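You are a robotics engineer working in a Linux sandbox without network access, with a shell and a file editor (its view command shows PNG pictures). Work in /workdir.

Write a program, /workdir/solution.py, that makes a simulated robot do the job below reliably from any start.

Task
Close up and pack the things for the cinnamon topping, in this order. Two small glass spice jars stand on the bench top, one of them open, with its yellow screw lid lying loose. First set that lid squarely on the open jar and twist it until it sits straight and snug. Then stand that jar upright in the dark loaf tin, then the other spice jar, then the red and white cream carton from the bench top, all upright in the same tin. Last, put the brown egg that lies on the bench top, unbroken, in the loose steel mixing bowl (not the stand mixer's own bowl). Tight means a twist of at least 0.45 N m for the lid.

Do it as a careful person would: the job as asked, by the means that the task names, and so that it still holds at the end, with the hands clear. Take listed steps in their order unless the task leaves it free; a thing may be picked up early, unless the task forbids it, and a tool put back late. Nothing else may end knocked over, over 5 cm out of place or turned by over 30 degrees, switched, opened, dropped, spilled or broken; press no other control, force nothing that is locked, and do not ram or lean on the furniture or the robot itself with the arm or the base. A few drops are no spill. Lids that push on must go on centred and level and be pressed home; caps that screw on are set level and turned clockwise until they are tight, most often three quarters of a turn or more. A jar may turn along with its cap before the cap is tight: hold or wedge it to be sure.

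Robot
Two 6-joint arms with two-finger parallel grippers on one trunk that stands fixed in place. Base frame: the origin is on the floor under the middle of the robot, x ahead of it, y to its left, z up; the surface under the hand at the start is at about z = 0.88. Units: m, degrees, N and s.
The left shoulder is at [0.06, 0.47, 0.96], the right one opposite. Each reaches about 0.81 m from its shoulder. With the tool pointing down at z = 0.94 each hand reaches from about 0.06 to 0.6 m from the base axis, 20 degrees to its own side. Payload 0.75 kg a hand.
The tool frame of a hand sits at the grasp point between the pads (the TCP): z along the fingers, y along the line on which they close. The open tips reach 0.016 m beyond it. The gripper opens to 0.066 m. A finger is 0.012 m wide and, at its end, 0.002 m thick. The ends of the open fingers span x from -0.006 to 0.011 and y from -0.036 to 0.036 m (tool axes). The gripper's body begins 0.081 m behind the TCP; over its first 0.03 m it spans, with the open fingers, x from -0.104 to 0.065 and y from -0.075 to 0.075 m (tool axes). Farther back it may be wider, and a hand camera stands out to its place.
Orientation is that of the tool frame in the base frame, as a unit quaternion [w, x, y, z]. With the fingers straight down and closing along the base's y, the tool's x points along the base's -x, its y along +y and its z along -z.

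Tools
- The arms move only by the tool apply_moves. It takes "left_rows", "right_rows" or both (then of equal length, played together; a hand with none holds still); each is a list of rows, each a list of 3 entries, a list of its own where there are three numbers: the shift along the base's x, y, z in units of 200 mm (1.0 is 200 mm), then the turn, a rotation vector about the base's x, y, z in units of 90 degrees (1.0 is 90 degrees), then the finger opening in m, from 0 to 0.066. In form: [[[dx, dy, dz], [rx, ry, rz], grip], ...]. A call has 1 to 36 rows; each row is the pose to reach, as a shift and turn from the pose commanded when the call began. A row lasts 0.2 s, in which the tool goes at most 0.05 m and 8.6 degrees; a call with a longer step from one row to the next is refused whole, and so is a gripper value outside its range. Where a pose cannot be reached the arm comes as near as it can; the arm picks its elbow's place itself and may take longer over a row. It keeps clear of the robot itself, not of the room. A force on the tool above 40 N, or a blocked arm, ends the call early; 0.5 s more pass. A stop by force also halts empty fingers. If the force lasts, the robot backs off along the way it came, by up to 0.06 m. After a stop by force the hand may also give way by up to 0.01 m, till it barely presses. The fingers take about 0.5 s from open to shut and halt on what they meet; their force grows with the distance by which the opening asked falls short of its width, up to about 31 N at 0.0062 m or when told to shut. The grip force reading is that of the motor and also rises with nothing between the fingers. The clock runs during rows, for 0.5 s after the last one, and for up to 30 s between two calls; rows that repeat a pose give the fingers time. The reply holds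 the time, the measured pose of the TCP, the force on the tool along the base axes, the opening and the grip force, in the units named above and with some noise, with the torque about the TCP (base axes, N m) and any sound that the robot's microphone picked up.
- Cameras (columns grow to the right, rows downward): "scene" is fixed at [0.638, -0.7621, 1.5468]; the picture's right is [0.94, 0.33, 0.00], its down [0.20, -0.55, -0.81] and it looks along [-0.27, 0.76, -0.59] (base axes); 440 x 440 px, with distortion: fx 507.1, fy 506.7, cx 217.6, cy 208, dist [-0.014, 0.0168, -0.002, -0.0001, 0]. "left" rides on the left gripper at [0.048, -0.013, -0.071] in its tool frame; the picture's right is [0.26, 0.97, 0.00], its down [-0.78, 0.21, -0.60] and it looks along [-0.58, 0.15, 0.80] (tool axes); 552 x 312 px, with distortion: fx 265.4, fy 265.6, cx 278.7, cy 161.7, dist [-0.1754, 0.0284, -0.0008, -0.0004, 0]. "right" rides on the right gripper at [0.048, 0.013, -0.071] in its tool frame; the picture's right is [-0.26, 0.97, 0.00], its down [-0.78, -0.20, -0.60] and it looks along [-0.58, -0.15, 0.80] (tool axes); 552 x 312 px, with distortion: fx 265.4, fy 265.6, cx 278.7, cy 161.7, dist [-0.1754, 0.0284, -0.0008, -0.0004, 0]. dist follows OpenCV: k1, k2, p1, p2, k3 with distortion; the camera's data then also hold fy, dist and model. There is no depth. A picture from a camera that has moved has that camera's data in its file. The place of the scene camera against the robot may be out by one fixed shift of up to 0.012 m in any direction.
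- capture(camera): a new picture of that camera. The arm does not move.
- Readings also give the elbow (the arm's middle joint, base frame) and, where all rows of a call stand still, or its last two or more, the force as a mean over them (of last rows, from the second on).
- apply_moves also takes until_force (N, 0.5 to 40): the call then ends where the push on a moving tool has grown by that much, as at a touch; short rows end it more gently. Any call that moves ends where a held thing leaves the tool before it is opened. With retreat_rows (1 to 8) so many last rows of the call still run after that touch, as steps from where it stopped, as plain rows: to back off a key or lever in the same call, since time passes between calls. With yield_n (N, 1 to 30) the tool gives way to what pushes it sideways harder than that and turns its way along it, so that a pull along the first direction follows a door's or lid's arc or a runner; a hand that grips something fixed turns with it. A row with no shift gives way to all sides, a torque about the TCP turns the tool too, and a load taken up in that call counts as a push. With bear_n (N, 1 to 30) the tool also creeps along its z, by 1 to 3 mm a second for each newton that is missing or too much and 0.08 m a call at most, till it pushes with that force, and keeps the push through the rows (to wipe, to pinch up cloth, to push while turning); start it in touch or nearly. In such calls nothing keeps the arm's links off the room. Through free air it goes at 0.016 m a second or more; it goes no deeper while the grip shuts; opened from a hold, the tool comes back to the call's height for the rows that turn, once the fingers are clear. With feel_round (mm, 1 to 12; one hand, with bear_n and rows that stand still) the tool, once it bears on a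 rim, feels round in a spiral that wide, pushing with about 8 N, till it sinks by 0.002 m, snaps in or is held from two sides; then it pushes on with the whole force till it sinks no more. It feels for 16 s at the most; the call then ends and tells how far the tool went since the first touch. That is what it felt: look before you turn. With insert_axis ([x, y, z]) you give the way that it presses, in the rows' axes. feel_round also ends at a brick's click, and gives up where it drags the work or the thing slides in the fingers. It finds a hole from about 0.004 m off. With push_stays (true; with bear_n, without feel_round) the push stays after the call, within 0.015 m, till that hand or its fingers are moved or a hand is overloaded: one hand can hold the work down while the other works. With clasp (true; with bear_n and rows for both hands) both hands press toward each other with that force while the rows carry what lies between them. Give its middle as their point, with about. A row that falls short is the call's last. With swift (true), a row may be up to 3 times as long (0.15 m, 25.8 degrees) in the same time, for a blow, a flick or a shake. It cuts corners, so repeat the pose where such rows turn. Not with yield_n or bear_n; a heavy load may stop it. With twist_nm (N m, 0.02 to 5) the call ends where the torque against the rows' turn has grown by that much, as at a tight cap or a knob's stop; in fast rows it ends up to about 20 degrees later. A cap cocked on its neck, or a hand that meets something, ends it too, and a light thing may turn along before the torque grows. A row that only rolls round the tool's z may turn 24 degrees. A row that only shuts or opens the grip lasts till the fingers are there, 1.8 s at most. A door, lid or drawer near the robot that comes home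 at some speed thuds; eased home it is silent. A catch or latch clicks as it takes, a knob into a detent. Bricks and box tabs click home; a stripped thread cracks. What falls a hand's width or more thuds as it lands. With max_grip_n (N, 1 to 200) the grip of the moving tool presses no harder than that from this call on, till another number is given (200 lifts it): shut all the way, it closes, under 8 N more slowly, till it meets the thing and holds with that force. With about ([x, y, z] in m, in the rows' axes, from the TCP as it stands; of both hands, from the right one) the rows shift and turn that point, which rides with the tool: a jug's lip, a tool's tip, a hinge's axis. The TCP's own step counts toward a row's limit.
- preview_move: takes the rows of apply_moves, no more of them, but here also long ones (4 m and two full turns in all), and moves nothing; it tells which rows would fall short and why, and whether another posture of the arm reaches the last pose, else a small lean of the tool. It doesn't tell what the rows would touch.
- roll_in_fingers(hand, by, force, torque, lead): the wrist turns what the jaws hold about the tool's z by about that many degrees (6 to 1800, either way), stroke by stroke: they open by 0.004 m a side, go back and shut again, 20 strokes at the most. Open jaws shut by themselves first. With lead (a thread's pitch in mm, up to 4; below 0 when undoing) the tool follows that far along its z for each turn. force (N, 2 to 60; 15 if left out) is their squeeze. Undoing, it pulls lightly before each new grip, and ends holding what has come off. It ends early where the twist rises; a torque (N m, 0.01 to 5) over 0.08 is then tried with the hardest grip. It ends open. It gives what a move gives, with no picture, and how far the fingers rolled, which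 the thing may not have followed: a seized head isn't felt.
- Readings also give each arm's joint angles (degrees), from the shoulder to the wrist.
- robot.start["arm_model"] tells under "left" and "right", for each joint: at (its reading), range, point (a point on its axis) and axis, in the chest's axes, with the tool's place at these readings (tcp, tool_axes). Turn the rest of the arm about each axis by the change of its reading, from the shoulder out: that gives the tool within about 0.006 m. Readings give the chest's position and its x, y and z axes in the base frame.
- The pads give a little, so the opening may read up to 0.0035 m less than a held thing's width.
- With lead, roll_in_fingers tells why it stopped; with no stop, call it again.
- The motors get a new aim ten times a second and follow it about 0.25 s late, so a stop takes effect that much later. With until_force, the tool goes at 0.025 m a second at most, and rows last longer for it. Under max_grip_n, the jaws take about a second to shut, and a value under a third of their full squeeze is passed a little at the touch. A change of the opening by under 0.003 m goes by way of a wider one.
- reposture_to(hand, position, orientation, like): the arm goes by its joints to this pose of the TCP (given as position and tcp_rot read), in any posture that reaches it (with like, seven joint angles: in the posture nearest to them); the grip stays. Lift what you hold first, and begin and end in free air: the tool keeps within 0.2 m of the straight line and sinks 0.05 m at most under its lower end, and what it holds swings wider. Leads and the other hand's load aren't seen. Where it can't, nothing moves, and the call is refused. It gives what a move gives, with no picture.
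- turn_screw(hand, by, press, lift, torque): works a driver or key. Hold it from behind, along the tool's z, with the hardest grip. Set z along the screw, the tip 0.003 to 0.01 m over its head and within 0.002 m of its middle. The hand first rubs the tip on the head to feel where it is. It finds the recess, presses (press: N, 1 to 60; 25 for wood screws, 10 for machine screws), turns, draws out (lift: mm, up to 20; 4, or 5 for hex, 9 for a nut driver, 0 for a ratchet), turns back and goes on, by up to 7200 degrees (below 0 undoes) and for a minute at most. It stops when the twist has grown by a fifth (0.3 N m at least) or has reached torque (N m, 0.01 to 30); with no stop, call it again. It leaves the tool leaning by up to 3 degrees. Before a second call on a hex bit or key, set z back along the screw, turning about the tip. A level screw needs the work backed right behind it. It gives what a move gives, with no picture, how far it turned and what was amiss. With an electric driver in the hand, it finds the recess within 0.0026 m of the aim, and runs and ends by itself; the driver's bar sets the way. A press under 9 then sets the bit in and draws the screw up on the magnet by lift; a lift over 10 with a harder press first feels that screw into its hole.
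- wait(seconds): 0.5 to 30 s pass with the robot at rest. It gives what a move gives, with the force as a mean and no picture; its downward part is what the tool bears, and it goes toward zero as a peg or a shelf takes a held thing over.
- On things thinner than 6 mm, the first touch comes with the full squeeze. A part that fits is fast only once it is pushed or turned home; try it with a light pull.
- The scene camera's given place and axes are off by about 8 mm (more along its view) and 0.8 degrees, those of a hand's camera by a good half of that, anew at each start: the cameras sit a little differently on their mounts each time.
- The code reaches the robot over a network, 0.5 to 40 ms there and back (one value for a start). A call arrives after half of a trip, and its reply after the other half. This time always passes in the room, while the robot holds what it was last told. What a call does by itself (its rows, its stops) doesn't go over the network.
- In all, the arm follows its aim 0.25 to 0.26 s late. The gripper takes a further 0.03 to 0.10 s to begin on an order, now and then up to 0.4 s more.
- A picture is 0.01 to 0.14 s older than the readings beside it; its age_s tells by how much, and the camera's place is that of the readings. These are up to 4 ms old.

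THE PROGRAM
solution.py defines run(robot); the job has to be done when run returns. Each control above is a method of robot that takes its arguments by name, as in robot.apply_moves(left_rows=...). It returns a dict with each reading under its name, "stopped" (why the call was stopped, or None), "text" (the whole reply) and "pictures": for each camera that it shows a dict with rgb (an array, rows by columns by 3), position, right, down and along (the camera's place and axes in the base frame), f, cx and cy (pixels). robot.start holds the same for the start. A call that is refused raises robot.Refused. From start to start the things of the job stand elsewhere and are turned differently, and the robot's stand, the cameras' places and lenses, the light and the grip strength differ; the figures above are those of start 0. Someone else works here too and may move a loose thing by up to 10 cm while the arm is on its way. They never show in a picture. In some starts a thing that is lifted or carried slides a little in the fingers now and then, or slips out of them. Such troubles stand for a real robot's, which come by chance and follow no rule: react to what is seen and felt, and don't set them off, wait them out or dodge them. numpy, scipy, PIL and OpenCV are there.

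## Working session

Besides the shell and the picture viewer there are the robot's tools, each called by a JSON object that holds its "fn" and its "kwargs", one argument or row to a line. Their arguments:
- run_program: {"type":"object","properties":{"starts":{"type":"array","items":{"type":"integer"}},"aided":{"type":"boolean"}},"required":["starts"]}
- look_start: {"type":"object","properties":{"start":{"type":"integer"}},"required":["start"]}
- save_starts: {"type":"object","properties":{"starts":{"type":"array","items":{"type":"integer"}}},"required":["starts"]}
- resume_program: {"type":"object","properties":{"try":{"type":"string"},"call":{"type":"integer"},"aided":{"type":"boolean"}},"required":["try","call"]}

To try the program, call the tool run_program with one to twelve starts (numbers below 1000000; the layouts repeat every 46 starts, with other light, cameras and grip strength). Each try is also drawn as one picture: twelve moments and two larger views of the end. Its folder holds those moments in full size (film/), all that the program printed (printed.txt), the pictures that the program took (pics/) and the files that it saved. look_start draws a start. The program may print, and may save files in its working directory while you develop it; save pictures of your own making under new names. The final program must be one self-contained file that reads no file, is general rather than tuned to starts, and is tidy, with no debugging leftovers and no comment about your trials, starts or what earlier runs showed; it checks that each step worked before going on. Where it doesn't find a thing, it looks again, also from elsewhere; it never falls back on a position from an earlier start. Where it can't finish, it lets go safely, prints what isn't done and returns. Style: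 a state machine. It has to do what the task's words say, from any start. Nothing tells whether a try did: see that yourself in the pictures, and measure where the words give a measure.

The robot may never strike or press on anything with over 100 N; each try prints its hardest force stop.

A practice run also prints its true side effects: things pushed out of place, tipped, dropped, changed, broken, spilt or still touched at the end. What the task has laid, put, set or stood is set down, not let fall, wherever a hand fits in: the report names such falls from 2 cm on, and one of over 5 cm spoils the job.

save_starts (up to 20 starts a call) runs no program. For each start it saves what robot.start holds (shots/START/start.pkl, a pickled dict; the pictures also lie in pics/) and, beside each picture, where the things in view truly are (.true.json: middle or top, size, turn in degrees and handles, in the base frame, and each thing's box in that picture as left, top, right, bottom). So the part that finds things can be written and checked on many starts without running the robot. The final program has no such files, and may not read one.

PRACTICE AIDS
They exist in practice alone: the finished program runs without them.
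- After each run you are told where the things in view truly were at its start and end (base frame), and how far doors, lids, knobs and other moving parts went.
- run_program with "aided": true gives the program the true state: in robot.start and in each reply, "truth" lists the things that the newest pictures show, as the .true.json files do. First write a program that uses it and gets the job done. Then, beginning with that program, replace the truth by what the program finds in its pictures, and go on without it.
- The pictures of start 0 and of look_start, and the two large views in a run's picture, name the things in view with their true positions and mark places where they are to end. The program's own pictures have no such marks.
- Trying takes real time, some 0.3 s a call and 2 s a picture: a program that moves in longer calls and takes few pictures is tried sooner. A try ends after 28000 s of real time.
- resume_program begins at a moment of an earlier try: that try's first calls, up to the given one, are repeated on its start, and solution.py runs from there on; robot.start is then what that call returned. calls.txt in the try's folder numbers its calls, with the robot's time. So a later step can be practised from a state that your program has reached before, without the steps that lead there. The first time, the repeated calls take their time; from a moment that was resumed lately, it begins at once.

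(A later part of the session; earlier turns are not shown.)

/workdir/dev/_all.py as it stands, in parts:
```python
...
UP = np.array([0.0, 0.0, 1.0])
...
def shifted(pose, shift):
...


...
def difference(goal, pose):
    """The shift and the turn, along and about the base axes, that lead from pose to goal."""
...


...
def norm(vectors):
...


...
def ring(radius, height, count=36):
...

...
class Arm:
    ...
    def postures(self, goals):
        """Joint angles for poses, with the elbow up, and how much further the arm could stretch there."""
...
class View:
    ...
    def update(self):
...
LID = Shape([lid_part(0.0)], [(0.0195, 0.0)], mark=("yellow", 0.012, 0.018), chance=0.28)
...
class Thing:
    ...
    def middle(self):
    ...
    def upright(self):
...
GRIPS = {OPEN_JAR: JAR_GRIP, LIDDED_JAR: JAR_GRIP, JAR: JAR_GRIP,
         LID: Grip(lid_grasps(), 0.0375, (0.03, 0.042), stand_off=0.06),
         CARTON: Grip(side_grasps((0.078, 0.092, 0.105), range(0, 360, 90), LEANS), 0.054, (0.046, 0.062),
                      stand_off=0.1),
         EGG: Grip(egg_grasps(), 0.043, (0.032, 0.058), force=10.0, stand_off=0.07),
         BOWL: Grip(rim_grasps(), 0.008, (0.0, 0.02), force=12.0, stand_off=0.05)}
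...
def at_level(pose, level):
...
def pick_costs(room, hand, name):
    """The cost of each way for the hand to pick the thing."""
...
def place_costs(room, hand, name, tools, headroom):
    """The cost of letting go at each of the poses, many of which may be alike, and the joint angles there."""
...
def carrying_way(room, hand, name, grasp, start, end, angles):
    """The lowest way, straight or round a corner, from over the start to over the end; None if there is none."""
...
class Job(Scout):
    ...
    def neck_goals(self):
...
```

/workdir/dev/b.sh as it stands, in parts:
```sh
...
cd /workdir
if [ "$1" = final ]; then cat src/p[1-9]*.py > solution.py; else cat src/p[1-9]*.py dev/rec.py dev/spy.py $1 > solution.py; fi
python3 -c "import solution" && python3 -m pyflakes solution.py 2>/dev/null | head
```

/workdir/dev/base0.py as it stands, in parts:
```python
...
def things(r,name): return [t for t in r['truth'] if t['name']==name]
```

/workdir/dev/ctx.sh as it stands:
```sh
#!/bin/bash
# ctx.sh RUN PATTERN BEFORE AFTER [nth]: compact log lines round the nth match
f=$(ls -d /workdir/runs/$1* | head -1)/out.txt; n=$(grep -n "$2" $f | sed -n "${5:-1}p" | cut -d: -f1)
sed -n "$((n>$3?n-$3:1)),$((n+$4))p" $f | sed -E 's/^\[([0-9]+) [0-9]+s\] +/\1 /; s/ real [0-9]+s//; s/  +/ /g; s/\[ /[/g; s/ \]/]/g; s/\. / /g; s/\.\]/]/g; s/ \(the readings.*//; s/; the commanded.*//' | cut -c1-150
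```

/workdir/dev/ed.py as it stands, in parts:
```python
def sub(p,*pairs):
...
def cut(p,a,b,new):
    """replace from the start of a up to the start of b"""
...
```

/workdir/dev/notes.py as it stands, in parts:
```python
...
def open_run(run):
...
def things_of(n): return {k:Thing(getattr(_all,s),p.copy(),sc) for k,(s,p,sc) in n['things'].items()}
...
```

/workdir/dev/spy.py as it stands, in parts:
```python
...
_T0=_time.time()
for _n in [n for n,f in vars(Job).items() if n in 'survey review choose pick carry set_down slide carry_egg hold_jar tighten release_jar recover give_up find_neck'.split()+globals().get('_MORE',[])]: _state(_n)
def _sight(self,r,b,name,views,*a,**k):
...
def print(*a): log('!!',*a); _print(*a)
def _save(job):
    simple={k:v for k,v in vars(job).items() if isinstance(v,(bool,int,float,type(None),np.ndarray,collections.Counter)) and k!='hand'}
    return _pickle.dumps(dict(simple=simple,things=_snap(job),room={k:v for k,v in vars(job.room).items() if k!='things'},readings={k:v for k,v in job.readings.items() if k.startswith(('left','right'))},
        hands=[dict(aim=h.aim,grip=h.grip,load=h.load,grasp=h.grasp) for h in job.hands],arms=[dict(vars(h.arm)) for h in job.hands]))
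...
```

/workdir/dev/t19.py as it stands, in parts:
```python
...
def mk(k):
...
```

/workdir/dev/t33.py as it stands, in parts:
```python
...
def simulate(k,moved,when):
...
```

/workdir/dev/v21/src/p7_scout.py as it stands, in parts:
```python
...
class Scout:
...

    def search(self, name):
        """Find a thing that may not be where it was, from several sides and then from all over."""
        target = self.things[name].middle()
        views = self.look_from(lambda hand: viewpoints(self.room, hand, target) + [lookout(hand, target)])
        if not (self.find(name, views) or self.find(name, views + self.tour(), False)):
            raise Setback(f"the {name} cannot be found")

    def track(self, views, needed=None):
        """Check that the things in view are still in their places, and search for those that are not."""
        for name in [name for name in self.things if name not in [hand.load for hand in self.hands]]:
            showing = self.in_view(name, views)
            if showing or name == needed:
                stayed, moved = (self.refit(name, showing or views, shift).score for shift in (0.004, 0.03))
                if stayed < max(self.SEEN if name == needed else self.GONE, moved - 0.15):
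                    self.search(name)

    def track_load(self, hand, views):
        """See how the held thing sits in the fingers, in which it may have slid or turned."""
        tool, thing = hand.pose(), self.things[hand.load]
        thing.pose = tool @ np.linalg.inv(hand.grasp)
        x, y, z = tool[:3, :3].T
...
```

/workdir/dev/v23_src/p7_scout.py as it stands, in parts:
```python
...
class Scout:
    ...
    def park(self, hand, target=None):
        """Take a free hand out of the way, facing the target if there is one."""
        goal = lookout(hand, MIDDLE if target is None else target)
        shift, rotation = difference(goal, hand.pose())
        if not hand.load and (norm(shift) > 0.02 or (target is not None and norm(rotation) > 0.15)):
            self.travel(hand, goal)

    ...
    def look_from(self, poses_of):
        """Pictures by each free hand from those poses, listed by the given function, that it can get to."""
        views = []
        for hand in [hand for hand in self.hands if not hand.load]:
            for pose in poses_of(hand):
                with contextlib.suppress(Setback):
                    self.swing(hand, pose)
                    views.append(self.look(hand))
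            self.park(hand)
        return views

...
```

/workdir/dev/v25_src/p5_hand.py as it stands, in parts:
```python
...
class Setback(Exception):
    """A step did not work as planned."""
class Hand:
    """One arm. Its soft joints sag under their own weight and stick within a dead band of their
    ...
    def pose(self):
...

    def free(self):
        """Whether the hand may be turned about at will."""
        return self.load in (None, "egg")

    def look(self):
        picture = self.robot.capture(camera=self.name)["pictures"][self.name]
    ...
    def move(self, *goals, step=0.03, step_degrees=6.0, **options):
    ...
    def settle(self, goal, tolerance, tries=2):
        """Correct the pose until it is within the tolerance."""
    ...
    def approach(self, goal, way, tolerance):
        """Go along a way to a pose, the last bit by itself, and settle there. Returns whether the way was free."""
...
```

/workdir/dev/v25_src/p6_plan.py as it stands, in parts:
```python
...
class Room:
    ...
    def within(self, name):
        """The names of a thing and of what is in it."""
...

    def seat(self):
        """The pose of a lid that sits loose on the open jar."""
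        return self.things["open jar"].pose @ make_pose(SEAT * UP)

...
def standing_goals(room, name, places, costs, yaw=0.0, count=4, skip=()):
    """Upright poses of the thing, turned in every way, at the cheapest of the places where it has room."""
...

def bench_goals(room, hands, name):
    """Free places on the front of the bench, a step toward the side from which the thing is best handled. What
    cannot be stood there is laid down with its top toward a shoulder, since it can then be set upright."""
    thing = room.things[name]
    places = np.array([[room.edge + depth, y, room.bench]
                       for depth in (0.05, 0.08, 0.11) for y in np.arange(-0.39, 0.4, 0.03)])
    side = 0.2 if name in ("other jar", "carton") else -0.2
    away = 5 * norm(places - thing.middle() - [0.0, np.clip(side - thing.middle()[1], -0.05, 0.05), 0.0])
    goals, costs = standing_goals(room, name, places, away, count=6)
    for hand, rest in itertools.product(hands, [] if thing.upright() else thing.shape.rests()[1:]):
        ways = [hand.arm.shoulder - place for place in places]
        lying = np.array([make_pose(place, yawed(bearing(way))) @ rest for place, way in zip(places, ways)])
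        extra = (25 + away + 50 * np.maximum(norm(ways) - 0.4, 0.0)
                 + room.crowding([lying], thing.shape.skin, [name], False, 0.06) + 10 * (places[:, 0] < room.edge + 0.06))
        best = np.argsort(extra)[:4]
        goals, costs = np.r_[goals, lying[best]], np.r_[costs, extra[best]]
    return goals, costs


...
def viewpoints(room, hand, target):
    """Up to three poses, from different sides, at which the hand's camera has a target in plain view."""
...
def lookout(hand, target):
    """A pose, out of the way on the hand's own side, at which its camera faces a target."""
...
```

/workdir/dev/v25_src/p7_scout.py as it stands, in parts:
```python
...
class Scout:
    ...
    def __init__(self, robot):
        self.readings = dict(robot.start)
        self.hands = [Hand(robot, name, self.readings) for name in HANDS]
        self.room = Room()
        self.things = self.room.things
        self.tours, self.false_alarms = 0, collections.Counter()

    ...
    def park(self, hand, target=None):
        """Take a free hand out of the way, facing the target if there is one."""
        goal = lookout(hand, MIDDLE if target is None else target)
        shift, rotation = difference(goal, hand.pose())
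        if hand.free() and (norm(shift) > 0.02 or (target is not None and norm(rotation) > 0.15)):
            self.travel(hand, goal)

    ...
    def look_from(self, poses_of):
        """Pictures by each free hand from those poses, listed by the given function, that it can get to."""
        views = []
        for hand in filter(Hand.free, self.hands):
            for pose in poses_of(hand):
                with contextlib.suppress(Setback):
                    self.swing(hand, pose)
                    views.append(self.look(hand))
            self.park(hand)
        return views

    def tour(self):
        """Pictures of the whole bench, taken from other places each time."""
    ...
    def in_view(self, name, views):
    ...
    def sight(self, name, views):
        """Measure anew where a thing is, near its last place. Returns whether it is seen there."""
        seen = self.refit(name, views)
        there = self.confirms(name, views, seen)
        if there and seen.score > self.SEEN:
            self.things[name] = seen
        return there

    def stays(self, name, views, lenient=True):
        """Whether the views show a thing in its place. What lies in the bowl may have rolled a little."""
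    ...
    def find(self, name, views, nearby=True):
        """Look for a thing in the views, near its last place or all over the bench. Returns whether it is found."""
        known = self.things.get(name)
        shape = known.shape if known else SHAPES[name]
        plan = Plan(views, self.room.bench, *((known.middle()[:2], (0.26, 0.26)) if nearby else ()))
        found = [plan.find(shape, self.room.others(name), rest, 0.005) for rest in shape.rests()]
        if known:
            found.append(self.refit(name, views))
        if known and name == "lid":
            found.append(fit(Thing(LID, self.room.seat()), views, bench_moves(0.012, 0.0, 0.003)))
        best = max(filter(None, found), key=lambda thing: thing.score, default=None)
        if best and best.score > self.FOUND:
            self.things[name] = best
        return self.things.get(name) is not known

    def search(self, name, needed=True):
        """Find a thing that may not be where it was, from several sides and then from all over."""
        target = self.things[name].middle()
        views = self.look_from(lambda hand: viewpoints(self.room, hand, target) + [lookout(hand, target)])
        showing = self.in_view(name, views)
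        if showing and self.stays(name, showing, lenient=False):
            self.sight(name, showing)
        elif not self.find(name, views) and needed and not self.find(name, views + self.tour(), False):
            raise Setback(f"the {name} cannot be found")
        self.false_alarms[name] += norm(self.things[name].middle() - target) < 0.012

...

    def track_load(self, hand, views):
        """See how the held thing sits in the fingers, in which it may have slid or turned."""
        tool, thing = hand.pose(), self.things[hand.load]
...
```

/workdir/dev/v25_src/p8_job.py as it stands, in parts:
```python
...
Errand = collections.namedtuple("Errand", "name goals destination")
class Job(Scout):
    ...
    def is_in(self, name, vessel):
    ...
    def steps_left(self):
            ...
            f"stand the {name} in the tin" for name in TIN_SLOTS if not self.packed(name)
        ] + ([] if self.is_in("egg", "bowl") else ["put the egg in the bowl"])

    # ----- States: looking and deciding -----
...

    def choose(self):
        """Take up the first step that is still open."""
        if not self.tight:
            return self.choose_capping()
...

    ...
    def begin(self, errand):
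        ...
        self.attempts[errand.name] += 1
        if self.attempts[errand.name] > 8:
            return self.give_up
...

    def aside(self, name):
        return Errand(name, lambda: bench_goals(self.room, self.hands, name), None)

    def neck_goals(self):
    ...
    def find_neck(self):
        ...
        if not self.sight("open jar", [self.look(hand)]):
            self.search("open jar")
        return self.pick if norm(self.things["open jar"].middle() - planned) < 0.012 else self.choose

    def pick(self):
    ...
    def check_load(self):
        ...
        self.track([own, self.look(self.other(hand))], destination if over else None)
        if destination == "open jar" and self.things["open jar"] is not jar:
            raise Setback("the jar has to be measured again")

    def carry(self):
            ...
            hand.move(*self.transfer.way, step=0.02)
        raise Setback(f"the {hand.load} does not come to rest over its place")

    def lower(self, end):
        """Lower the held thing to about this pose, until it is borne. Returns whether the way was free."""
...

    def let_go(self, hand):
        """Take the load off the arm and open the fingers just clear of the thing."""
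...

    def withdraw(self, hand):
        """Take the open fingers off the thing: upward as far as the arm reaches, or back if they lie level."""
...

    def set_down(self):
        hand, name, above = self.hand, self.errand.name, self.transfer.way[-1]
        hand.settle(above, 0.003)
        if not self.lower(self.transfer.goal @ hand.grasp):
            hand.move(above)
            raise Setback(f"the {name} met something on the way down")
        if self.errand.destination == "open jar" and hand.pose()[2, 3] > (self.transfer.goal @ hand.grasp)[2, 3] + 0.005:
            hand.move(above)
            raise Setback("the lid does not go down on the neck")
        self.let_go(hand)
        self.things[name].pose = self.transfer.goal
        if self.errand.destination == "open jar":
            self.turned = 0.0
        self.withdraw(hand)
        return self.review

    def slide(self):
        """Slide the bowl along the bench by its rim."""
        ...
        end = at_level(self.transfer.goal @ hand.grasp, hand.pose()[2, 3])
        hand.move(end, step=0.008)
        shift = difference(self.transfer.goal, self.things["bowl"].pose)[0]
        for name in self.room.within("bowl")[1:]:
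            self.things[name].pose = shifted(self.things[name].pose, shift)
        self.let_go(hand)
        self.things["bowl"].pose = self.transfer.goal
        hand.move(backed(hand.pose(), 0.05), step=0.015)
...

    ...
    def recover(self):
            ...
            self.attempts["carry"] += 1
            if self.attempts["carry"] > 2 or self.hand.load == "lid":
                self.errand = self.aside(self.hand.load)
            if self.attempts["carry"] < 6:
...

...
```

```bash
cd /workdir && dev/ctx.sh 025_start24 "does not come to rest" 42 30 | grep -v "find\|stays"
```

```text
521 r [0.1783 -0.2394 1.2486] err [-1.6 0.5 -1.4] 0.4 F [2 -9 -15] w 0.0405 
522 truth egg [0.182, -0.243, 1.243] 40.0 98
523 r [0.5009 -0.238 1.1613] err [0.9 1.9 1.3] 0.4 F [-19 -15 -18] w 0.0405 
524 truth egg [0.504, -0.241, 1.156] 22.0 81
525 r [0.471 -0.2518 1.1695] err [1 -1.9 -0.5] 0.5 F [21 11 14] w 0.0405 
526 truth egg [0.474, -0.252, 1.163] 63.0 103
527 r [0.4691 -0.2 1.2498] err [-0.9 -0.1 -0.2] 0.3 F [-15 -14 -19] w 0.0405 
528 truth egg [0.474, -0.2, 1.246] 57.0 64
529 r [0.4297 -0.1198 1.1942] err [-0.2 0.1 4.2] 0.3 F [3 3 9] w 0.0405 
530 truth egg [0.434, -0.12, 1.19] 66.0 68
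531 r [0.4199 -0.1403 1.1058] err [-0.1 -0.3 -4.2] 0.3 F [-22 -21 -18] w 0.0405 
532 truth egg [0.421, -0.142, 1.1] 73.0 98
533 r [0.2195 -0.0486 1.1609] err [-0.5 1.3 0.9] 0.3 F [5 19 10] w 0.0405 
534 truth egg [0.222, -0.051, 1.157] 68.0 80
535 r [0.2994 -0.181 1.14] err [-0.6 -1.1 -0] 0.5 F [15 16 10] w 0.0405 
536 truth egg [0.3, -0.182, 1.134] 132.0 116
537 r [0.2899 -0.1898 1.1305] err [-0.1 0.2 0.5] 0.6 F [8 13 8] w 0.0405 
538 truth egg [0.292, -0.188, 1.126] 157.0 90
539 r [0.4205 -0.1906 1.1795] err [0.4 -0.5 -0.5] 0.4 F [-22 -15 -21] w 0.0405 
540 truth egg [0.42, -0.187, 1.174] -167.0 94
541 r [0.3008 -0.1891 1.2379] err [0.8 0.9 -2.1] 0.4 F [13 17 20] w 0.0405 
542 truth egg [0.304, -0.188, 1.233] 117.0 88
543 r [0.2694 -0.3795 1.1727] err [-0.7 0.5 2.7] 0.5 F [8 1 10] w 0.0405 
543 !! Setback in carry_egg: the bowl cannot be found
543 == recover egg
543 == carry egg
544 truth egg [0.273, -0.376, 1.168] 113.0 71
544 load egg [544] w 0.0405 slid(tool) [-0.7 -0.2 0.2] [0 -0 0] [0.276 -0.3675 1.1522] tilt27 s0.62 
546 r [0.3047 -0.3643 1.1713] err [-0.3 -0.9 -1.4] 0.6 F [-10 -6 -14] w 0.0405 
547 truth egg [0.307, -0.362, 1.165] 156.0 97
547 load egg [547] w 0.0405 slid(tool) [0 0.3 -1.1] [0 0.6 -0] [0.3043 -0.3608 1.1479] tilt0 s0.61 
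549 r [0.3061 -0.3334 1.1712] err [0.8 0.2 -0.1] 0.4 F [-10 -7 -12] w 0.0405 
550 truth egg [0.308, -0.331, 1.165] 156.0 97
550 load egg [550] w 0.0405 slid(tool) [0.3 0 -0.3] [-0 1.3 -0] [0.3053 -0.3306 1.1481] tilt2 s0.59 
552 r [0.3053 -0.303 1.173] err [-0.2 0.4 1.8] 0.1 F [-6 -6 -7] w 0.0405 
553 truth egg [0.307, -0.301, 1.167] 153.0 95
553 load egg [553] w 0.0405 slid(tool) [0 0.3 -0.4] [-0 1.3 -0] [0.3044 -0.3 1.1503] tilt1 s0.61 
555 r [0.3054 -0.2739 1.1727] err [-0.3 -0.5 -0.3] 0.1 F [-10 -10 -12] w 0.0405 
556 truth egg [0.307, -0.272, 1.167] 152.0 94
556 load egg [556] w 0.0405 slid(tool) [-0.1 -0.6 0.5] [-0 -1.3 -0] [0.3056 -0.2703 1.1496] tilt1 s0.61 
558 r [0.3053 -0.2435 1.1725] err [0.2 -0.4 -0.2] 0.3 F [-10 -10 -15] w 0.0405 
558 !! Setback in carry: the egg does not come to rest over its place
558 == recover egg
558 == carry egg
559 truth egg [0.307, -0.242, 1.167] 153.0 95
559 load egg [559] w 0.0405 slid(tool) [0.1 0.1 0.3] [-0 0 -0] [0.3051 -0.2403 1.1491] tilt0 s0.62 
561 r [0.3065 -0.2141 1.1722] err [1.2 -0.9 -0.3] 0.3 F [-10 -12 -15] w 0.0405 
562 truth egg [0.308, -0.212, 1.167] 154.0 96
562 load egg [562] w 0.0405 slid(tool) [-0.1 0.1 0.2] [-0 -0.5 -0] [0.3062 -0.2106 1.1486] tilt0 s0.60 
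563 == set_down egg
564 r [0.3039 -0.2112 0.9375] err [-1.4 2.2 1.4] 0.6 F [1 2 8] w 0.0405 
565 r [0.3056 -0.2147 0.9225] err [0.4 -1.3 -1.6] 0.3 F [1 2 8] w 0.0405 
566 r [0.3057 -0.2143 0.9224] err [0.4 -0.8 -1.7] 0.3 F [3 1 -8] w 0.0405 
567 r [0.3047 -0.2121 0.9057] err [-0.5 1.3 2.6] 0.4 F [4 3 10] w 0.0405 press 
568 r [0.3054 -0.2113 0.9045] err [0.2 2.1 6.5] 1.0 F [2 5 14] w 0.0401 press 
570 grip r 0.054099999999999995 w 0.0541 0.0 [0.3047 -0.2114 0.9045] 
571 r [0.3041 -0.2114 0.9797] err [-0.5 0 0.1] 0.3 F [1 -0 -10] w 0.0541 
571 == review egg
572 truth egg [0.306, -0.209, 0.899] 164.0 102
573 l [0.2695 0.381 1.1704] err [-0.4 1 0.4] 0.4 F [1 -3 4] w 0.066 
574 r [0.2703 -0.3771 1.1733] err [0.3 2.9 3.3] 0.3 F [0 2 -10] w 0.0541 
576 sight egg [572, 576] d [1.1 1.7 -1.2] [0.3061 -0.2083 0.8812] tilt0 s0.73 
576 track egg [572, 576] d [0 0 0] 0.72 wide [-0 0 1] 0.66
576 == choose egg
576 == pick egg
576 plan right cost 1.7 lean 0 h 0.025 q [47 7 112 -0 61 -10] goal None
577 l [0.2685 0.3802 1.17] err [-1.4 0.3 -0.1] 0.4 F [7 4 10] w 0.066 
578 r [0.3043 -0.2129 0.9745] err [-0.2 -2.1 -2.1] 0.3 F [2 1 8] w 0.0649 
579 sight egg [579] d [-0.2 0.1 0.5] [0.306 -0.2082 0.8817] tilt0 s0.72 
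580 r [0.3044 -0.2112 0.9768] err [0.1 -0.5 -0.3] 0.3 F [-10 -12 -6] w 0.0649 
581 r [0.3043 -0.2104 0.9215] err [0 0.3 2.3] 0.3 F [3 2 7] w 0.0649 
582 r [0.304 -0.2106 0.9057] err [-0.3 0.1 -1.4] 0.3 F [1 2 8] w 0.0649 
```

```bash
cd /workdir && dev/ctx.sh 025_start27 "== set_down lid" 8 16; cd dev; python3 notes.py 025_start27 openjar 116-121; cat t30.py t31.py
```

```text
115 INJECT ['open jar'] [0.027 -0.068 0]
115 == carry lid
116 truth lid [0.41, -0.072, 1.013] -90.0 0
116 load lid [116] w 0.0378 slid(tool) [-1 -0.3 1.4] [0 -1.7 0] [0.4081 -0.0696 1.0035] tilt2 s0.72 
118 r [0.4128 -0.2149 1.0271] err [0.1 0 0.2] 0.5 F [17 12 5] w 0.0378 
119 truth lid [0.415, -0.218, 1.013] -75.0 2
119 load lid [119] w 0.0378 slid(tool) [0.1 -0.1 0] [0 0.5 0] [0.4128 -0.2152 1.0037] tilt1 s0.71 
120 track open jar [120] d [-7 -5 1] 0.30 wide [-15 12 -1] 0.36
120 == set_down lid
121 r [0.4131 -0.2152 1.027] err [0.6 -0.4 -0.1] 0.2 F [-16 -12 -8] w 0.0378 
122 r [0.4123 -0.2151 1.0098] err [-0.3 -0.2 -1.1] 0.2 F [10 6 6] w 0.0378 
123 r [0.4125 -0.2138 1.0119] err [-0.1 1.1 1] 0.2 F [-4 -2 -3] w 0.0378 
124 r [0.4131 -0.2164 1.0104] err [0.5 -1.5 -0.5] 0.2 F [8 6 6] w 0.0378 
125 r [0.4123 -0.2148 1.0106] err [-0.3 0.1 -0.3] 0.2 F [-12 -10 -5] w 0.0378 
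126 r [0.4122 -0.2142 0.9896] err [-0.4 0.7 -0.3] 0.3 F [4 2 7] w 0.0378 press 
127 r [0.412 -0.2143 0.9854] err [-0.6 0.5 0.5] 0.4 F [3 3 7] w 0.0378 press 
128 r [0.4124 -0.2143 0.9813] err [-0.2 0.6 1.5] 0.4 F [2 1 5] w 0.0378 press 
129 r [0.4124 -0.2144 0.9753] err [-0.2 0.5 0.4] 0.4 F [3 2 8] w 0.0378 press 
131 grip r 0.0518 w 0.0518 0.1 [0.4125 -0.2144 0.9755] 
132 r [0.4126 -0.2141 1.0509] err [0.2 0.3 0.3] 0.3 F [-14 -10 -10] w 0.0518 
132 == review lid
133 truth lid [0.411, -0.211, 0.889] -60.0 0
134 r [0.2688 -0.3797 1.1709] err [-1.2 0.3 0.9] 0.2 F [7 5 10] w 0.0518 
136 sight lid [133, 135, 136] d [-11.8 10 -1.2] [0.401 -0.2053 0.9683] tilt0 s0.12 NOT SEEN
136 stays lid False [133, 135, 136] 0.03 mark 0.0
1
"""dataset for the presence test: true places and false ones"""
from notes import *
rng=np.random.default_rng(0); out=[]
def marks(thing,views):
    if not thing.shape.mark: return []
    colour,height,radius=thing.shape.mark; c=apply(thing.pose,height*UP); res=[]
    for v in views:
        r=[]
        for f in (.5,1.8,2.4):
            px=v.project(c+ring(radius*f,0,12)); ok=v.shows(px,v.fingers); s=sample(v.colours[colour],px[None])[0]
            r+=[float(np.mean(s*ok)),float(ok.mean())]
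        res.append(r)
    return res
for d in sorted(glob.glob('/workdir/runs/02[2-4]_start*')):
    run=d.split('/')[-1]
    try: D,arms,V=open_run(run)
    except Exception as e: print(run,e); continue
    N=[n for n in D['notes'] if n['kind'] in('track','sight')]
    for i in rng.permutation(len(N))[:45]:
        n=N[i]; name=n['name']; T=things_of(n)
        if name not in T: continue
        S=Scout.__new__(Scout); S.room=Room(); S.room.things=S.things=T; S.room.bench,S.room.edge=n['bench'],n['edge']
        views=[V[c] for c in n['views']]; th=T[name]
        tr=[t for c in D['calls'][max(0,n['call']-12):n['call']] for t in c[2].get('truth') or [] if 'centre' in t and t['name']=={'tin':'loaf tin','bowl':'steel mixing bowl','carton':'single cream carton','lid':'lid','egg':'egg'}.get(name,'spice jar')]
        err=min([norm(np.array(t['centre'])-th.middle()) for t in tr],default=np.nan)
        inv=any(o.holds(th) for o in S.room.others(name))
        for neg in (0,1):
            if neg:
                for _ in range(50):
                    s=rng.uniform(.025,.1)*toward(rng.uniform(0,360)); p=shifted(th.pose,s); p[2,3]=th.pose[2,3]
                    if p[0,3]>S.room.edge+.02 and S.room.gaps(p,th.shape.skin,S.room.within(name),False).min()>.005: break
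                else: continue
                T[name]=Thing(th.shape,p)
            sh=S.in_view(name,views); vs=sh or views
            out.append(dict(run=run,call=n['call'],kind=n['kind'],name=name,neg=neg,err=err,inv=inv,shift=norm(s) if neg else 0,show=len(sh),views=[v.call for v in vs],pose=T[name].pose,
              stayed=S.refit(name,vs,.004).score,sight=S.refit(name,vs).score,moved=S.refit(name,vs,.03).score,marks=marks(T[name],vs)))
    print(run,len(out),flush=True); pickle.dump(out,open('stays.pkl','wb'))
import pickle,numpy as np
O=pickle.load(open('stays.pkl','rb'))
for o in O:
    M=np.array(o['marks']) if o['marks'] else np.zeros((1,6))
    o['old']=M[:,0].max()
    out=M[:,4]/np.maximum(M[:,5],.3)
    o['con']=(M[:,0]-out).max(); o['conm']=(M[:,0]-out).mean(); o['con2']=(M[:,0]-M[:,2]/np.maximum(M[:,3],.3)).max()
P=[o for o in O if not o['neg'] and not o['err']>.016 and not (o['run'].startswith('024') and np.isnan(o['err']))]; N=[o for o in O if o['neg'] and not o['run'].startswith('024')]
q=lambda L,k,ps:np.percentile([o[k] for o in L],ps).round(2) if L else None
for name in ['open jar','other jar','lid','carton','egg','tin','bowl']:
  for inv in (False,True):
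    p=[o for o in P if o['name']==name and o['inv']==inv and o['show']]; n=[o for o in N if o['name']==name and o['inv']==inv and o['show']]
    if not p: continue
    print(name,inv,len(p),len(n))
    for k in ('stayed','sight','old','con','con2'): print('   ',k,q(p,k,[0,5,20,50]),q(n,k,[50,80,95,100]))
print('low positives')
for o in P:
    if o['stayed']<.4 or o['stayed']<o['moved']-.15: print(o['run'],o['call'],o['kind'],o['name'],o['inv'],o['show'],len(o['views']),*(f"{k} {o[k]:.2f}" for k in('stayed','sight','moved','old','con','con2','err')))
print('high neg')
for o in N:
    if o['stayed']>.25 and o['stayed']>o['moved']-.15 or o['con']>.5: print(o['run'],o['call'],o['kind'],o['name'],o['inv'],o['show'],len(o['views']),*(f"{k} {o[k]:.2f}" for k in('stayed','sight','moved','old','con','con2','shift')))
```

View /workdir/m1.png

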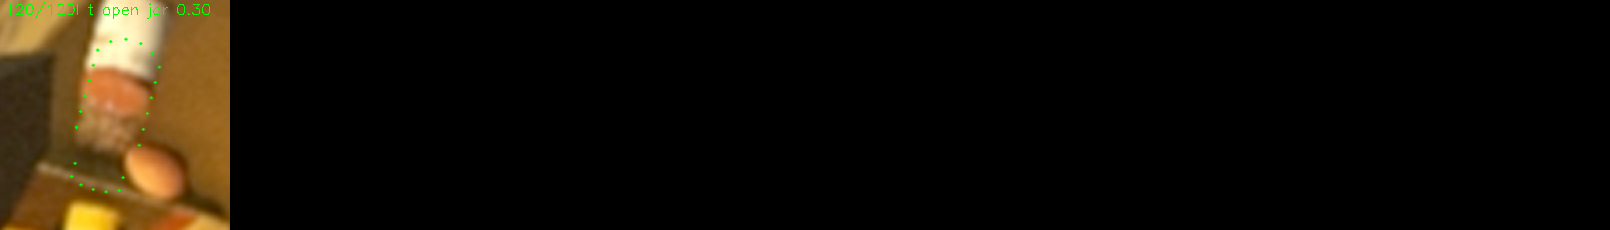

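```bash
cd /workdir && cat dev/t33.py dev/ed.py dev/resume.py; python3 - <<'E'
import glob,re,collections
C=collections.Counter()
for f in sorted(glob.glob('/workdir/runs/02[2-5]*/out.txt')):
    L=open(f).read().split('\n')
    for i,l in enumerate(L):
        if '== set_down' in l:
            n=[]
            for m in L[i+1:]:
                if 'press' in m: n.append(float(re.findall(r'err \[([^\]]*)\]',m)[0].split()[2]))
                if 'grip' in m or '==' in m or '!!' in m: break
            C[len(n)]+=1
            if len(n)>2 or (n and n[0]>5): print(f.split('/')[-2],l[:45],n)
print(C)
E
```

```text
"""planner after a thing has been moved by up to 10 cm"""
from t19 import *
B=pickle.load(open('bowls.pkl','rb')); rng=np.random.default_rng(int(sys.argv[2])); GAP=float(sys.argv[3]) if sys.argv[3:] else .015
HI=float(sys.argv[4]) if sys.argv[4:] else 9
class FJ: start=START; Refused=KeyError
def displace(room,name):
    th=room.things[name]; names=room.within(name)
    for _ in range(200):
        d=rng.uniform(.05,.1)*toward(rng.uniform(0,360)); p=make_pose(th.pose[:3,3]+d,yawed(rng.uniform(-20,20))@th.pose[:3,:3])
        if apply(p,th.shape.points)[:,0].min()>room.edge+.005 and p[0,3]<max(th.pose[0,3]+.03,room.edge+.24) and GAP<room.gaps(p,th.shape.skin,names,False).min()<HI: break
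    else: return None
    M=p@np.linalg.inv(th.pose)
    for n in names: room.things[n].pose=M@room.things[n].pose
    return p[:2,3]
def simulate(k,moved,when):
    J=Job(FJ); room=mk(k); J.room,J.things=room,room.things
    if k in B: room.things['bowl'].pose[:2,3]=B[k][:2]
    J.give_up=None; tr=[]; done=None
    for i in range(25):
        try:
            if done is None and when==0: done=displace(room,moved)
            st=J.choose()
            if done is None and st and (J.errand.name==moved or J.errand.destination==moved): done=displace(room,moved); when=9; st=J.choose()
        except Setback as e: tr.append('SETBACK '+str(e)); return False,tr,done
        if st is None: return not J.steps_left(),tr,done
        if st==J.hold_jar: J.tight=True; room.things['open jar'].shape=JAR; continue
        n,t=J.errand.name,J.transfer; tr.append(f"{n[:5]}{'' if J.errand.destination else '*'} {t.hand.name[0]}{t.cost:.0f}")
        if t.goal is None: room.things[n].pose=make_pose(room.things['bowl'].pose[:3,3]+FLOOR*UP); continue
        M=t.goal@np.linalg.inv(room.things[n].pose)
        for m in room.within(n): room.things[m].pose=M@room.things[m].pose
        if J.errand.destination=='open jar': J.turned=0.
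    return False,tr,done
if __name__=='__main__':
  for i in range(int(sys.argv[1])):
    k=int(rng.choice(list(B))); moved=list(SHAPES)[i%7]; t0=time.time(); ok,tr,done=simulate(k,moved,int(rng.integers(2)))
    worst=max([int(''.join(c for c in x.split()[-1] if c.isdigit()) or 0) for x in tr],default=0)
    print('ok' if ok else 'FAIL',k,moved,done,*(tr if not ok or worst>25 or len(tr)>8 else []),flush=True)
def sub(p,*pairs):
    p='/workdir/'+p; s=open(p).read()
    for a,b in zip(pairs[::2],pairs[1::2]):
        assert s.count(a)==1,(p,a,s.count(a)); s=s.replace(a,b)
    open(p,'w').write(s)
def cut(p,a,b,new):
    """replace from the start of a up to the start of b"""
    p='/workdir/'+p; s=open(p).read(); assert s.count(a)==1,(a,s.count(a)); i=s.index(a); j=s.index(b,i+1) if b else len(s)
    open(p,'w').write(s[:i]+new+s[j:])
"""resume.py RUN [CALL]: builds solution.py so that it goes on from that choose state"""
import sys,glob,pickle,base64,zlib,os
d=glob.glob(f'/workdir/runs/{sys.argv[1]}*')[0]; D=pickle.load(open(d+'/log.pkl','rb'))
if len(sys.argv)<3: print(d,sorted(D['saves'])); sys.exit()
k=int(sys.argv[2]); start={a:b for a,b in D['start'].items() if a!='truth'}
start['pictures']={h:{a:b for a,b in p.items() if a!='rgb'} for h,p in start['pictures'].items()}
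open('/workdir/dev/_res.py','w').write(f"_CALL={k}\n_RESUME={base64.b64encode(zlib.compress(pickle.dumps((D['saves'][k],start))))!r}\n")
os.system(f"/workdir/dev/b.sh 'dev/_res.py {' '.join(sys.argv[3:])}'"); print(os.path.basename(d),k)
022_start11 [267 497s] == set_down carton real 1133s [5.7, 10.2]
022_start14 [203 365s] == set_down carton real 922s [-1.3, 3.6, 8.6]
022_start15 [173 320s] == set_down open jar real 772s [8.1, 12.9]
022_start16 [107 199s] == set_down lid real 477s [12.4, 11.6, 15.4]
022_start9 [213 375s] == set_down carton real 970s [-0.8, 3.6, 8.4]
023_start18 [83 166s] == set_down lid real 313s [14.9, 8.9, 13.9]
023_start19 [83 215s] == set_down open jar real 403s [6.9, 11.7]
023_start19 [216 429s] == set_down carton real 830s [7.3, 12.2]
023_start21 [186 330s] == set_down open jar real 638s [5.2, 9.8]
023_start8 [62 140s] == set_down open jar real 269s [5.7, 10.3]
024_start18 [121 248s] == set_down lid real 366s [15.3, 19.0]
024_start18 [307 597s] == set_down carton real 969s [0.5, 2.7, 7.5]
024_start18 [437 830s] == set_down egg real 1409s [3.2, 4.2, 7.0]
024_start23 [192 392s] == set_down open jar real 622s [0.6, 3.5, 8.5]
025_start22 [117 246s] == set_down lid real 535s [16.1, 20.6]
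025_start22 [128 257s] == set_down lid real 566s [7.7, 12.5]
025_start22 [155 293s] == set_down lid real 643s [5.1, 10.1]
025_start24 [155 312s] == set_down lid real 651s [13.9, 17.5]
025_start24 [318 587s] == set_down other jar real 1201s [5.7, 10.5]
025_start25 [167 337s] == set_down lid real 716s [14.5, 19.4]
025_start26 [130 286s] == set_down lid real 591s [5.8, 10.0]
025_start27 [74 180s] == set_down open jar real 409s [0.5, 3.8, 8.3]
025_start27 [120 269s] == set_down lid real 556s [-0.3, 0.5, 1.5, 0.4]
Counter({2: 123, 3: 8, 0: 5, 4: 1})
```

```bash
cd /workdir && python3 - <<'E'
import sys; sys.path.insert(0,'dev')
from ed import *
# --- free hands, lost things
sub('src/p5_hand.py','''    def free(self):
        """Whether the hand may be turned about at will."""
        return self.load in (None, "egg")

''','')
sub('src/p7_scout.py',
'self.tours, self.false_alarms = 0, collections.Counter()','self.tours, self.false_alarms, self.lost = 0, collections.Counter(), set()',
'if hand.free() and (norm','if not hand.load and (norm',
'for hand in filter(Hand.free, self.hands):','for hand in [hand for hand in self.hands if not hand.load]:',
'''        if there and seen.score > self.SEEN:
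            self.things[name] = seen
''','''        if there:
            self.things[name] = seen if seen.score > self.SEEN else self.things[name]
            self.lost.discard(name)
''',
'''        if best and best.score > self.FOUND:
            self.things[name] = best
        return self.things.get(name) is not known
''','''        if not best or best.score < self.FOUND:
            return False
        if known:
            self.room.shift(name, best.pose[:3, 3] - known.pose[:3, 3])
        self.things[name] = best
        self.lost.discard(name)
        return True
''')
cut('src/p7_scout.py','    def search(','    def track_load','''    def search(self, name):
        """Look from several sides for a thing that may not be where it was. If it is not found, it is lost."""
        target = self.things[name].middle()
        views = self.look_from(lambda hand: viewpoints(self.room, hand, target) + [lookout(hand, target)])
        showing = self.in_view(name, views)
        if (showing and self.stays(name, showing, lenient=False)) or self.find(name, views):
            self.sight(name, self.in_view(name, views))
            self.lost.discard(name)
            self.false_alarms[name] += norm(self.things[name].middle() - target) < 0.012
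        else:
            self.lost.add(name)

    def track(self, views, needed=None):
        """Check that the things in view are still in their places, and search for those that are not."""
        for name in self.things.keys() - self.lost - {hand.load for hand in self.hands}:
            showing = self.in_view(name, views)
            if (showing or name == needed) and not self.stays(name, showing or views):
                self.search(name)

''')
sub('src/p7_scout.py','''        for name in self.things.keys() - self.lost - {hand.load for hand in self.hands}:
''','''        unseen = self.lost | {hand.load for hand in self.hands}
        for name in [name for name in self.things if name not in unseen]:
''','''            self.sight(name, self.in_view(name, views))
            self.lost''','''            self.lost''',
'''        if (showing and self.stays(name, showing, lenient=False)) or self.find(name, views):
            self.lost.discard(name)
            self.false_alarms[name] += norm(self.things[name].middle() - target) < 0.012
        else:
            self.lost.add(name)
''','''        self.lost.add(name)
        if showing and self.stays(name, showing, lenient=False):
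            self.sight(name, showing)
            self.lost.discard(name)
        else:
            self.find(name, views)
        self.false_alarms[name] += name not in self.lost and norm(self.things[name].middle() - target) < 0.012
''')
sub('src/p6_plan.py','''    def seat(self):''','''    def shift(self, name, shift):
        """Move a thing along the bench, with what is in it."""
        for moved in self.within(name):
            self.things[moved] = Thing(self.things[moved].shape, shifted(self.things[moved].pose, shift * [1, 1, 0]))

    def seat(self):''',
'''def bench_goals(room, hands, name):
    """Free places on the front of the bench, a step toward the side from which the thing is best handled. What
    cannot be stood there is laid down with its top toward a shoulder, since it can then be set upright."""
''','''def bench_goals(room, hands, name, near):
    """Free places on the front of the bench, near a point; all of them once the thing is in the hand. What
    cannot be stood there is laid down with its top toward a shoulder, since it can then be set upright."""
''',
'''    side = 0.2 if name in ("other jar", "carton") else -0.2
    away = 5 * norm(places - thing.middle() - [0.0, np.clip(side - thing.middle()[1], -0.05, 0.05), 0.0])
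    goals, costs = standing_goals(room, name, places, away, count=6)
''','''    away, held = 10 * norm((places - near)[:, :2]), name in [hand.load for hand in hands]
    goals, costs = standing_goals(room, name, places, away, count=len(places) if held else 6)
''')
sub('src/p8_job.py',
'''        return Errand(name, lambda: bench_goals(self.room, self.hands, name), None)
''','''        """To put a thing on the bench, a step toward the side from which it is best handled."""
        place, side = self.things[name].middle(), 0.2 if name in ("other jar", "carton") else -0.2
        place[1] += np.clip(side - place[1], -0.05, 0.05)
        return Errand(name, lambda: bench_goals(self.room, self.hands, name, place), None)
''',
'''        ] + ([] if self.is_in("egg", "bowl") else ["put the egg in the bowl"])
''','''        ] + ([] if self.is_in("egg", "bowl") else ["put the egg in the bowl"]) + [
            f"find the {name}" for name in sorted(self.lost)]
''',
'''    def choose(self):
        """Take up the first step that is still open."""
''','''    def seek(self):
        """Look all over the bench for what is lost, checking first that nothing stands in a false place."""
        self.attempts.update("seek " + name for name in self.lost)
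        views = self.tour()
        self.track(views)
        for name in sorted(self.lost):
            self.find(name, views, nearby=False)
        return self.choose

    def choose(self):
        """Take up the first step that is still open."""
        if any(self.attempts["seek " + name] < 2 for name in self.lost):
            return self.seek
''',
'''        if self.attempts[errand.name] > 8:''','''        if self.attempts[errand.name] > 8 or self.lost & {errand.name, errand.destination}:''',
'''            self.search("open jar")
        return self.pick''','''            self.search("open jar")
            return self.choose
        return self.pick''',
'''        if destination == "open jar" and self.things["open jar"] is not jar:
            raise Setback("the jar has to be measured again")
''','''        if destination in self.lost or (destination == "open jar" and self.things["open jar"] is not jar):
            raise Setback(f"the {destination} is not where it was")
''',
'''        hand.move(end, step=0.008)
        shift = difference(self.transfer.goal, self.things["bowl"].pose)[0]
        for name in self.room.within("bowl")[1:]:
            self.things[name].pose = shifted(self.things[name].pose, shift)
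        self.let_go(hand)
''','''        hand.move(end, step=0.008)
        self.room.shift("bowl", difference(self.transfer.goal, self.things["bowl"].pose)[0])
        self.let_go(hand)
''',
'''            if self.attempts["carry"] > 2 or self.hand.load == "lid":
''','''            if self.attempts["carry"] > 2 or self.hand.load == "lid" or self.errand.destination in self.lost:
''')
cut('src/p8_job.py','    def lower(','    def let_go','''    def press(self, end):
        """Go on down to about this pose with the held thing. Returns whether it is borne there."""
        hand = self.hand
        for depth in np.arange(0.003, 0.02, 0.005):
            level = hand.pose()[2, 3]
            hand.move(shifted(end, -depth * UP), step=0.006, free=False)
            if hand.pose()[2, 3] > max(level - 0.003, end[2, 3] - depth + 0.004):
                return True
        return False

    def lower(self, end):
        return self.hand.approach(shifted(end, 0.018 * UP), -UP, 0.002) and self.press(end)

    def seat_lid(self, end):
        """Lower the lid on the neck; where it lands on the rim, it is lifted and tried a little to the side."""
        hand = self.hand
        for aside in [0.0, *ring(0.0016, 0.0, 4)]:
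            goal = shifted(end, aside)
            if not hand.approach(shifted(goal, 0.018 * UP), -UP, 0.001):
                return False
            hand.move(shifted(goal, 0.003 * UP), step=0.005, free=False)
            if hand.pose()[2, 3] < end[2, 3] + 0.008:
                return self.press(goal) and hand.pose()[2, 3] < end[2, 3] + 0.005
        return False

''')
cut('src/p8_job.py','    def set_down(','    def slide','''    def set_down(self):
        hand, name, above = self.hand, self.errand.name, self.transfer.way[-1]
        capping, end = self.errand.destination == "open jar", self.transfer.goal @ hand.grasp
        hand.settle(above, 0.003)
        if not (self.seat_lid(end) if capping else self.lower(end)):
            hand.move(above)
            raise Setback(f"the {name} does not come to rest in its place")
        self.let_go(hand)
        self.things[name].pose = self.transfer.goal
        if capping:
            self.turned = 0.0
        self.withdraw(hand)
        return self.review

''')
sub('src/p8_job.py','f"the {hand.load} does not come to rest over its place"','f"the {hand.load} does not stay over its place"')
sub('dev/spy.py',"'survey review choose","'survey seek review choose","np.ndarray,collections.Counter))","np.ndarray,collections.Counter,set))")
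E
cat > dev/t42.py <<'E'
from t33 import *
for k in sorted(B):
    ok,tr,done=simulate(k,'none',9); print(k,ok,*tr,flush=True)
E
cd dev; cat t19.py | head -30; timeout 550 python3 t42.py
```

```text
from lays import *
class FR: start=START
def mk(k):
    T,e=scene_of(k); room=Room(); room.edge=e; T['open jar']=T.pop('jar1'); T['other jar']=T.pop('jar2'); room.things=T
    return room
rd=dict(START); H={n:Hand(FR,n,rd) for n in HANDS}; L,R=H['left'],H['right']
def desc(room,name,p):
    if p is None: return f'{name}: NONE'
    th=room.things[name]; a=th.pose@p.grasp; b=p.goal@p.grasp; S=gripper_spheres(GRIPS[th.shape].after)
    lean=np.degrees(np.arccos(-a[2,2])); sp=min(p.hand.arm.postures(a)[1],p.hand.arm.postures(p.way[-1])[1])
    return f"{name[:5]} {p.hand.name[0]} c{p.cost:.1f} L{lean:.0f}{'r' if a[2,0]>.01 else ''} h{p.grasp[2,3]*1000:.0f} up{(p.way[-1][2,3]-b[2,3])*1000:.0f}{'v' if len(p.way)>2 else ''} g{room.gaps(a,S,[name],False).min()*1000:.0f}/{room.gaps(b,S,[name],False).min()*1000:.0f} s{sp*1000:.0f}"
if __name__=='__main__':
  for k in (map(int,sys.argv[1:]) if sys.argv[1:] else range(34)):
    room=mk(k); t0=time.time(); out=[]
    p=plan_transfer(room,H.values(),'open jar',*capping_goals(room,L,R)); out.append(desc(room,'open jar',p))
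    if p:
        room.things['open jar'].pose=p.goal; t,c=hold_options(room,L,p.goal[None,:3,3]); out.append(f'spot {p.goal[0,3]-room.edge:.3f},{p.goal[1,3]:.2f} h{bearing(t[0,:3,2]):.0f} c{c[0]:.1f}')
        p=plan_transfer(room,[R],'lid',*standing_goals(room,'lid',[p.goal[:3,3]+.089*UP],[0],skip=['open jar'])); out.append(desc(room,'lid',p))
    del room.things['lid']; room.things['open jar'].shape=JAR
    for n in TIN_SLOTS:
        p=plan_transfer(room,H.values(),n,*tin_goals(room,n)); out.append(desc(room,n,p))
        if p: room.things[n].pose=p.goal
    c=pick_costs(room,R,'egg').min(); t,d,c2=plan_egg_release(room,R,np.array([0,0,.005]),room.things['bowl'])
    out.append(f"egg {c:.1f} d{norm((room.things['bowl'].pose[:3,3]-R.arm.shoulder)[:2]):.3f} drop{d} c{c2:.1f}")
    print(k,f'{time.time()-t0:.0f}s',' | '.join(out),flush=True)Traceback (most recent call last):
  File "/workdir/dev/t42.py", line 1, in <module>
    from t33 import *
  File "/workdir/dev/t33.py", line 3, in <module>
    B=pickle.load(open('bowls.pkl','rb')); rng=np.random.default_rng(int(sys.argv[2])); GAP=float(sys.argv[3]) if sys.argv[3:] else .015
                                                                         ~~~~~~~~^^^
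IndexError: list index out of range
```

```bash
cd /workdir/dev; timeout 570 python3 t42.py 0 0
```

```text
0 True open * r7 lid r7 open  r6 other l6 carto l7 egg r1
1 True open * r9 lid r7 open  r6 other l7 carto l7 bowl* r4 egg r1
2 True open * r4 lid r6 open  l8 other l6 carto l6 egg r1
3 True open * r8 lid r8 open  r9 other l7 carto l8 egg r1
4 True open * r6 lid r5 open  r7 other l6 carto l7 bowl* r6 egg r3 bowl* r2
5 True open * r8 lid r7 open  r6 other l8 carto l7 bowl* r8 egg r2 bowl* r3
6 True lid r7 open  l8 other l6 carto l6 egg r1
7 True open * r9 lid r6 open  r6 other l9 carto l8 bowl* r9 egg r1 bowl* r4
8 True open * r6 lid r5 open  r7 other l6 carto l7 bowl* r8 egg r2 bowl* r3
9 True open * r8 lid r7 open  l7 other l5 carto l6 egg r1
10 True open * r7 lid r7 open  l11 other l7 carto l8 bowl* r8 egg r1 bowl* r3
11 True lid r7 open  r7 other l10 carto l9 egg r2
12 True open * r6 lid r6 open  r9 other l7 carto l8 bowl* r15 egg r5 bowl* r5
13 True open * r6 lid r6 open  r9 other l7 carto l8 bowl* r10 egg r2 bowl* r4
14 True open * r8 lid r7 open  r6 other l8 carto l8 egg r3
15 True open * r5 lid r7 open  l8 other l6 carto l7 bowl* r14 egg r4 bowl* r5
16 True open * r4 lid r7 open  l8 other l6 carto l8 bowl* r9 egg r4 bowl* r2
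17 True open * r7 lid r7 open  r10 other l8 carto l9 bowl* r11 egg r4 bowl* r3
18 True open * r10 lid r8 open  r7 other l9 carto l9 bowl* r19 egg r10 bowl* r4
19 True open * r8 lid r7 open  r6 other l7 carto l7 bowl* r8 egg r1 bowl* r4
20 True open * r6 lid r5 open  r7 other l7 carto l7 bowl* r7 egg r1 bowl* r3
21 True open * r10 lid r8 open  r7 other l9 carto l9 egg r1
24 True open * r7 lid r7 open  r6 other l7 carto l7 egg r2
25 True open * r4 lid r7 open  l8 other l6 carto l8 egg r2
27 True open * r8 lid r8 open  r10 other l9 carto l9 bowl* r11 egg r1 bowl* r6
28 True open * r13 lid r8 open  r9 other l11 carto l10 bowl* r6 egg r1 bowl* r2
29 True open * r8 lid r7 open  r6 other l8 carto l8 bowl* r6 egg r1 bowl* r2
32 True open * r6 lid r6 open  r9 other l8 carto l8 egg r1
```

```bash
cd /workdir/dev; cat > t43.py <<'E'
from notes import *
D,arms,V=open_run('025_start25')
n=[n for n in D['notes'] if n['call']<=106][-1]; T=things_of(n); print({k:t.pose[:3,3].round(3).tolist() for k,t in T.items()},n['edge'])
class FJ: start=D['start']; Refused=KeyError
J=Job(FJ); J.things.update(T); J.room.bench,J.room.edge=n['bench'],n['edge']; R=J.turner; room=J.room
c=pick_costs(room,R,'lid'); print(c.reshape(24,3).T.round(0))
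g,gc=J.neck_goals(); print(gc.round(1))
for k in np.argsort(c)[:6]:
    gr=GRIPS[LID].poses[k]; pc,_=place_costs(room,R,'lid',g@gr,.02); j=pc.argmin(); st=T['lid'].pose@gr
    print(k,c[k],pc.min(),carrying_way(room,R,'lid',gr,st,g[j]@gr,R.arm.postures(st)[0]) is not None,R.arm.postures(at_level(st,1.025))[1])
E
python3 t43.py; python3 -c "
from t19 import *
r=mk(25); print({k:t.pose[:3,3].round(3).tolist() for k,t in r.things.items()},r.edge)"
```

```text
{'tin': [0.489, 0.102, 0.882], 'bowl': [0.594, -0.175, 0.88], 'carton': [0.353, 0.439, 0.882], 'other jar': [0.38, 0.253, 0.882], 'lid': [0.359, -0.018, 0.881], 'open jar': [0.337, -0.118, 0.878], 'egg': [0.445, -0.196, 0.883]} 0.3
[[ 5.  5.  5.  5.  6.  5.  6.  5.  6.  5.  6.  6.  6.  6.  6.  7. inf  7.  6.  6.  6.  5.  5.  5.]
 [23. inf inf 25. inf inf inf inf inf inf inf inf inf inf inf inf inf inf inf inf inf 31. 23. 22.]
 [36. inf inf inf inf inf inf inf inf inf inf inf inf inf inf inf inf inf inf inf inf inf 37. 35.]]
[0. 0. 0. 0. 0. 0. 0. 0. 0. 0. 0. 0. 0. 0. 0. 0. 0. 0. 0. 0. 0. 0. 0. 0.]
6 4.9329849764337865 0.05659481581520131 True 0.002480802885301392
9 4.9443641223749815 0.0565948158152013 True 0.002488425112234016
3 4.983912712513222 0.05659481581520131 True 0.002474332562530379
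63 5.234921153697957 0.05659481581520131 True 0.0024670332124606675
21 5.334863611390123 0.0565948158152013 True 0.0025196283658908136
27 5.341167468746116 0.05659481581520131 True 0.0025283779439043697
{'lid': [0.36, -0.02, 0.88], 'carton': [0.357, 0.437, 0.88], 'egg': [0.44, -0.196, 0.88], 'tin': [0.49, 0.1, 0.88], 'bowl': [0.588, -0.176, 0.88], 'open jar': [0.362, -0.108, 0.88], 'other jar': [0.383, 0.251, 0.88]} 0.3
```

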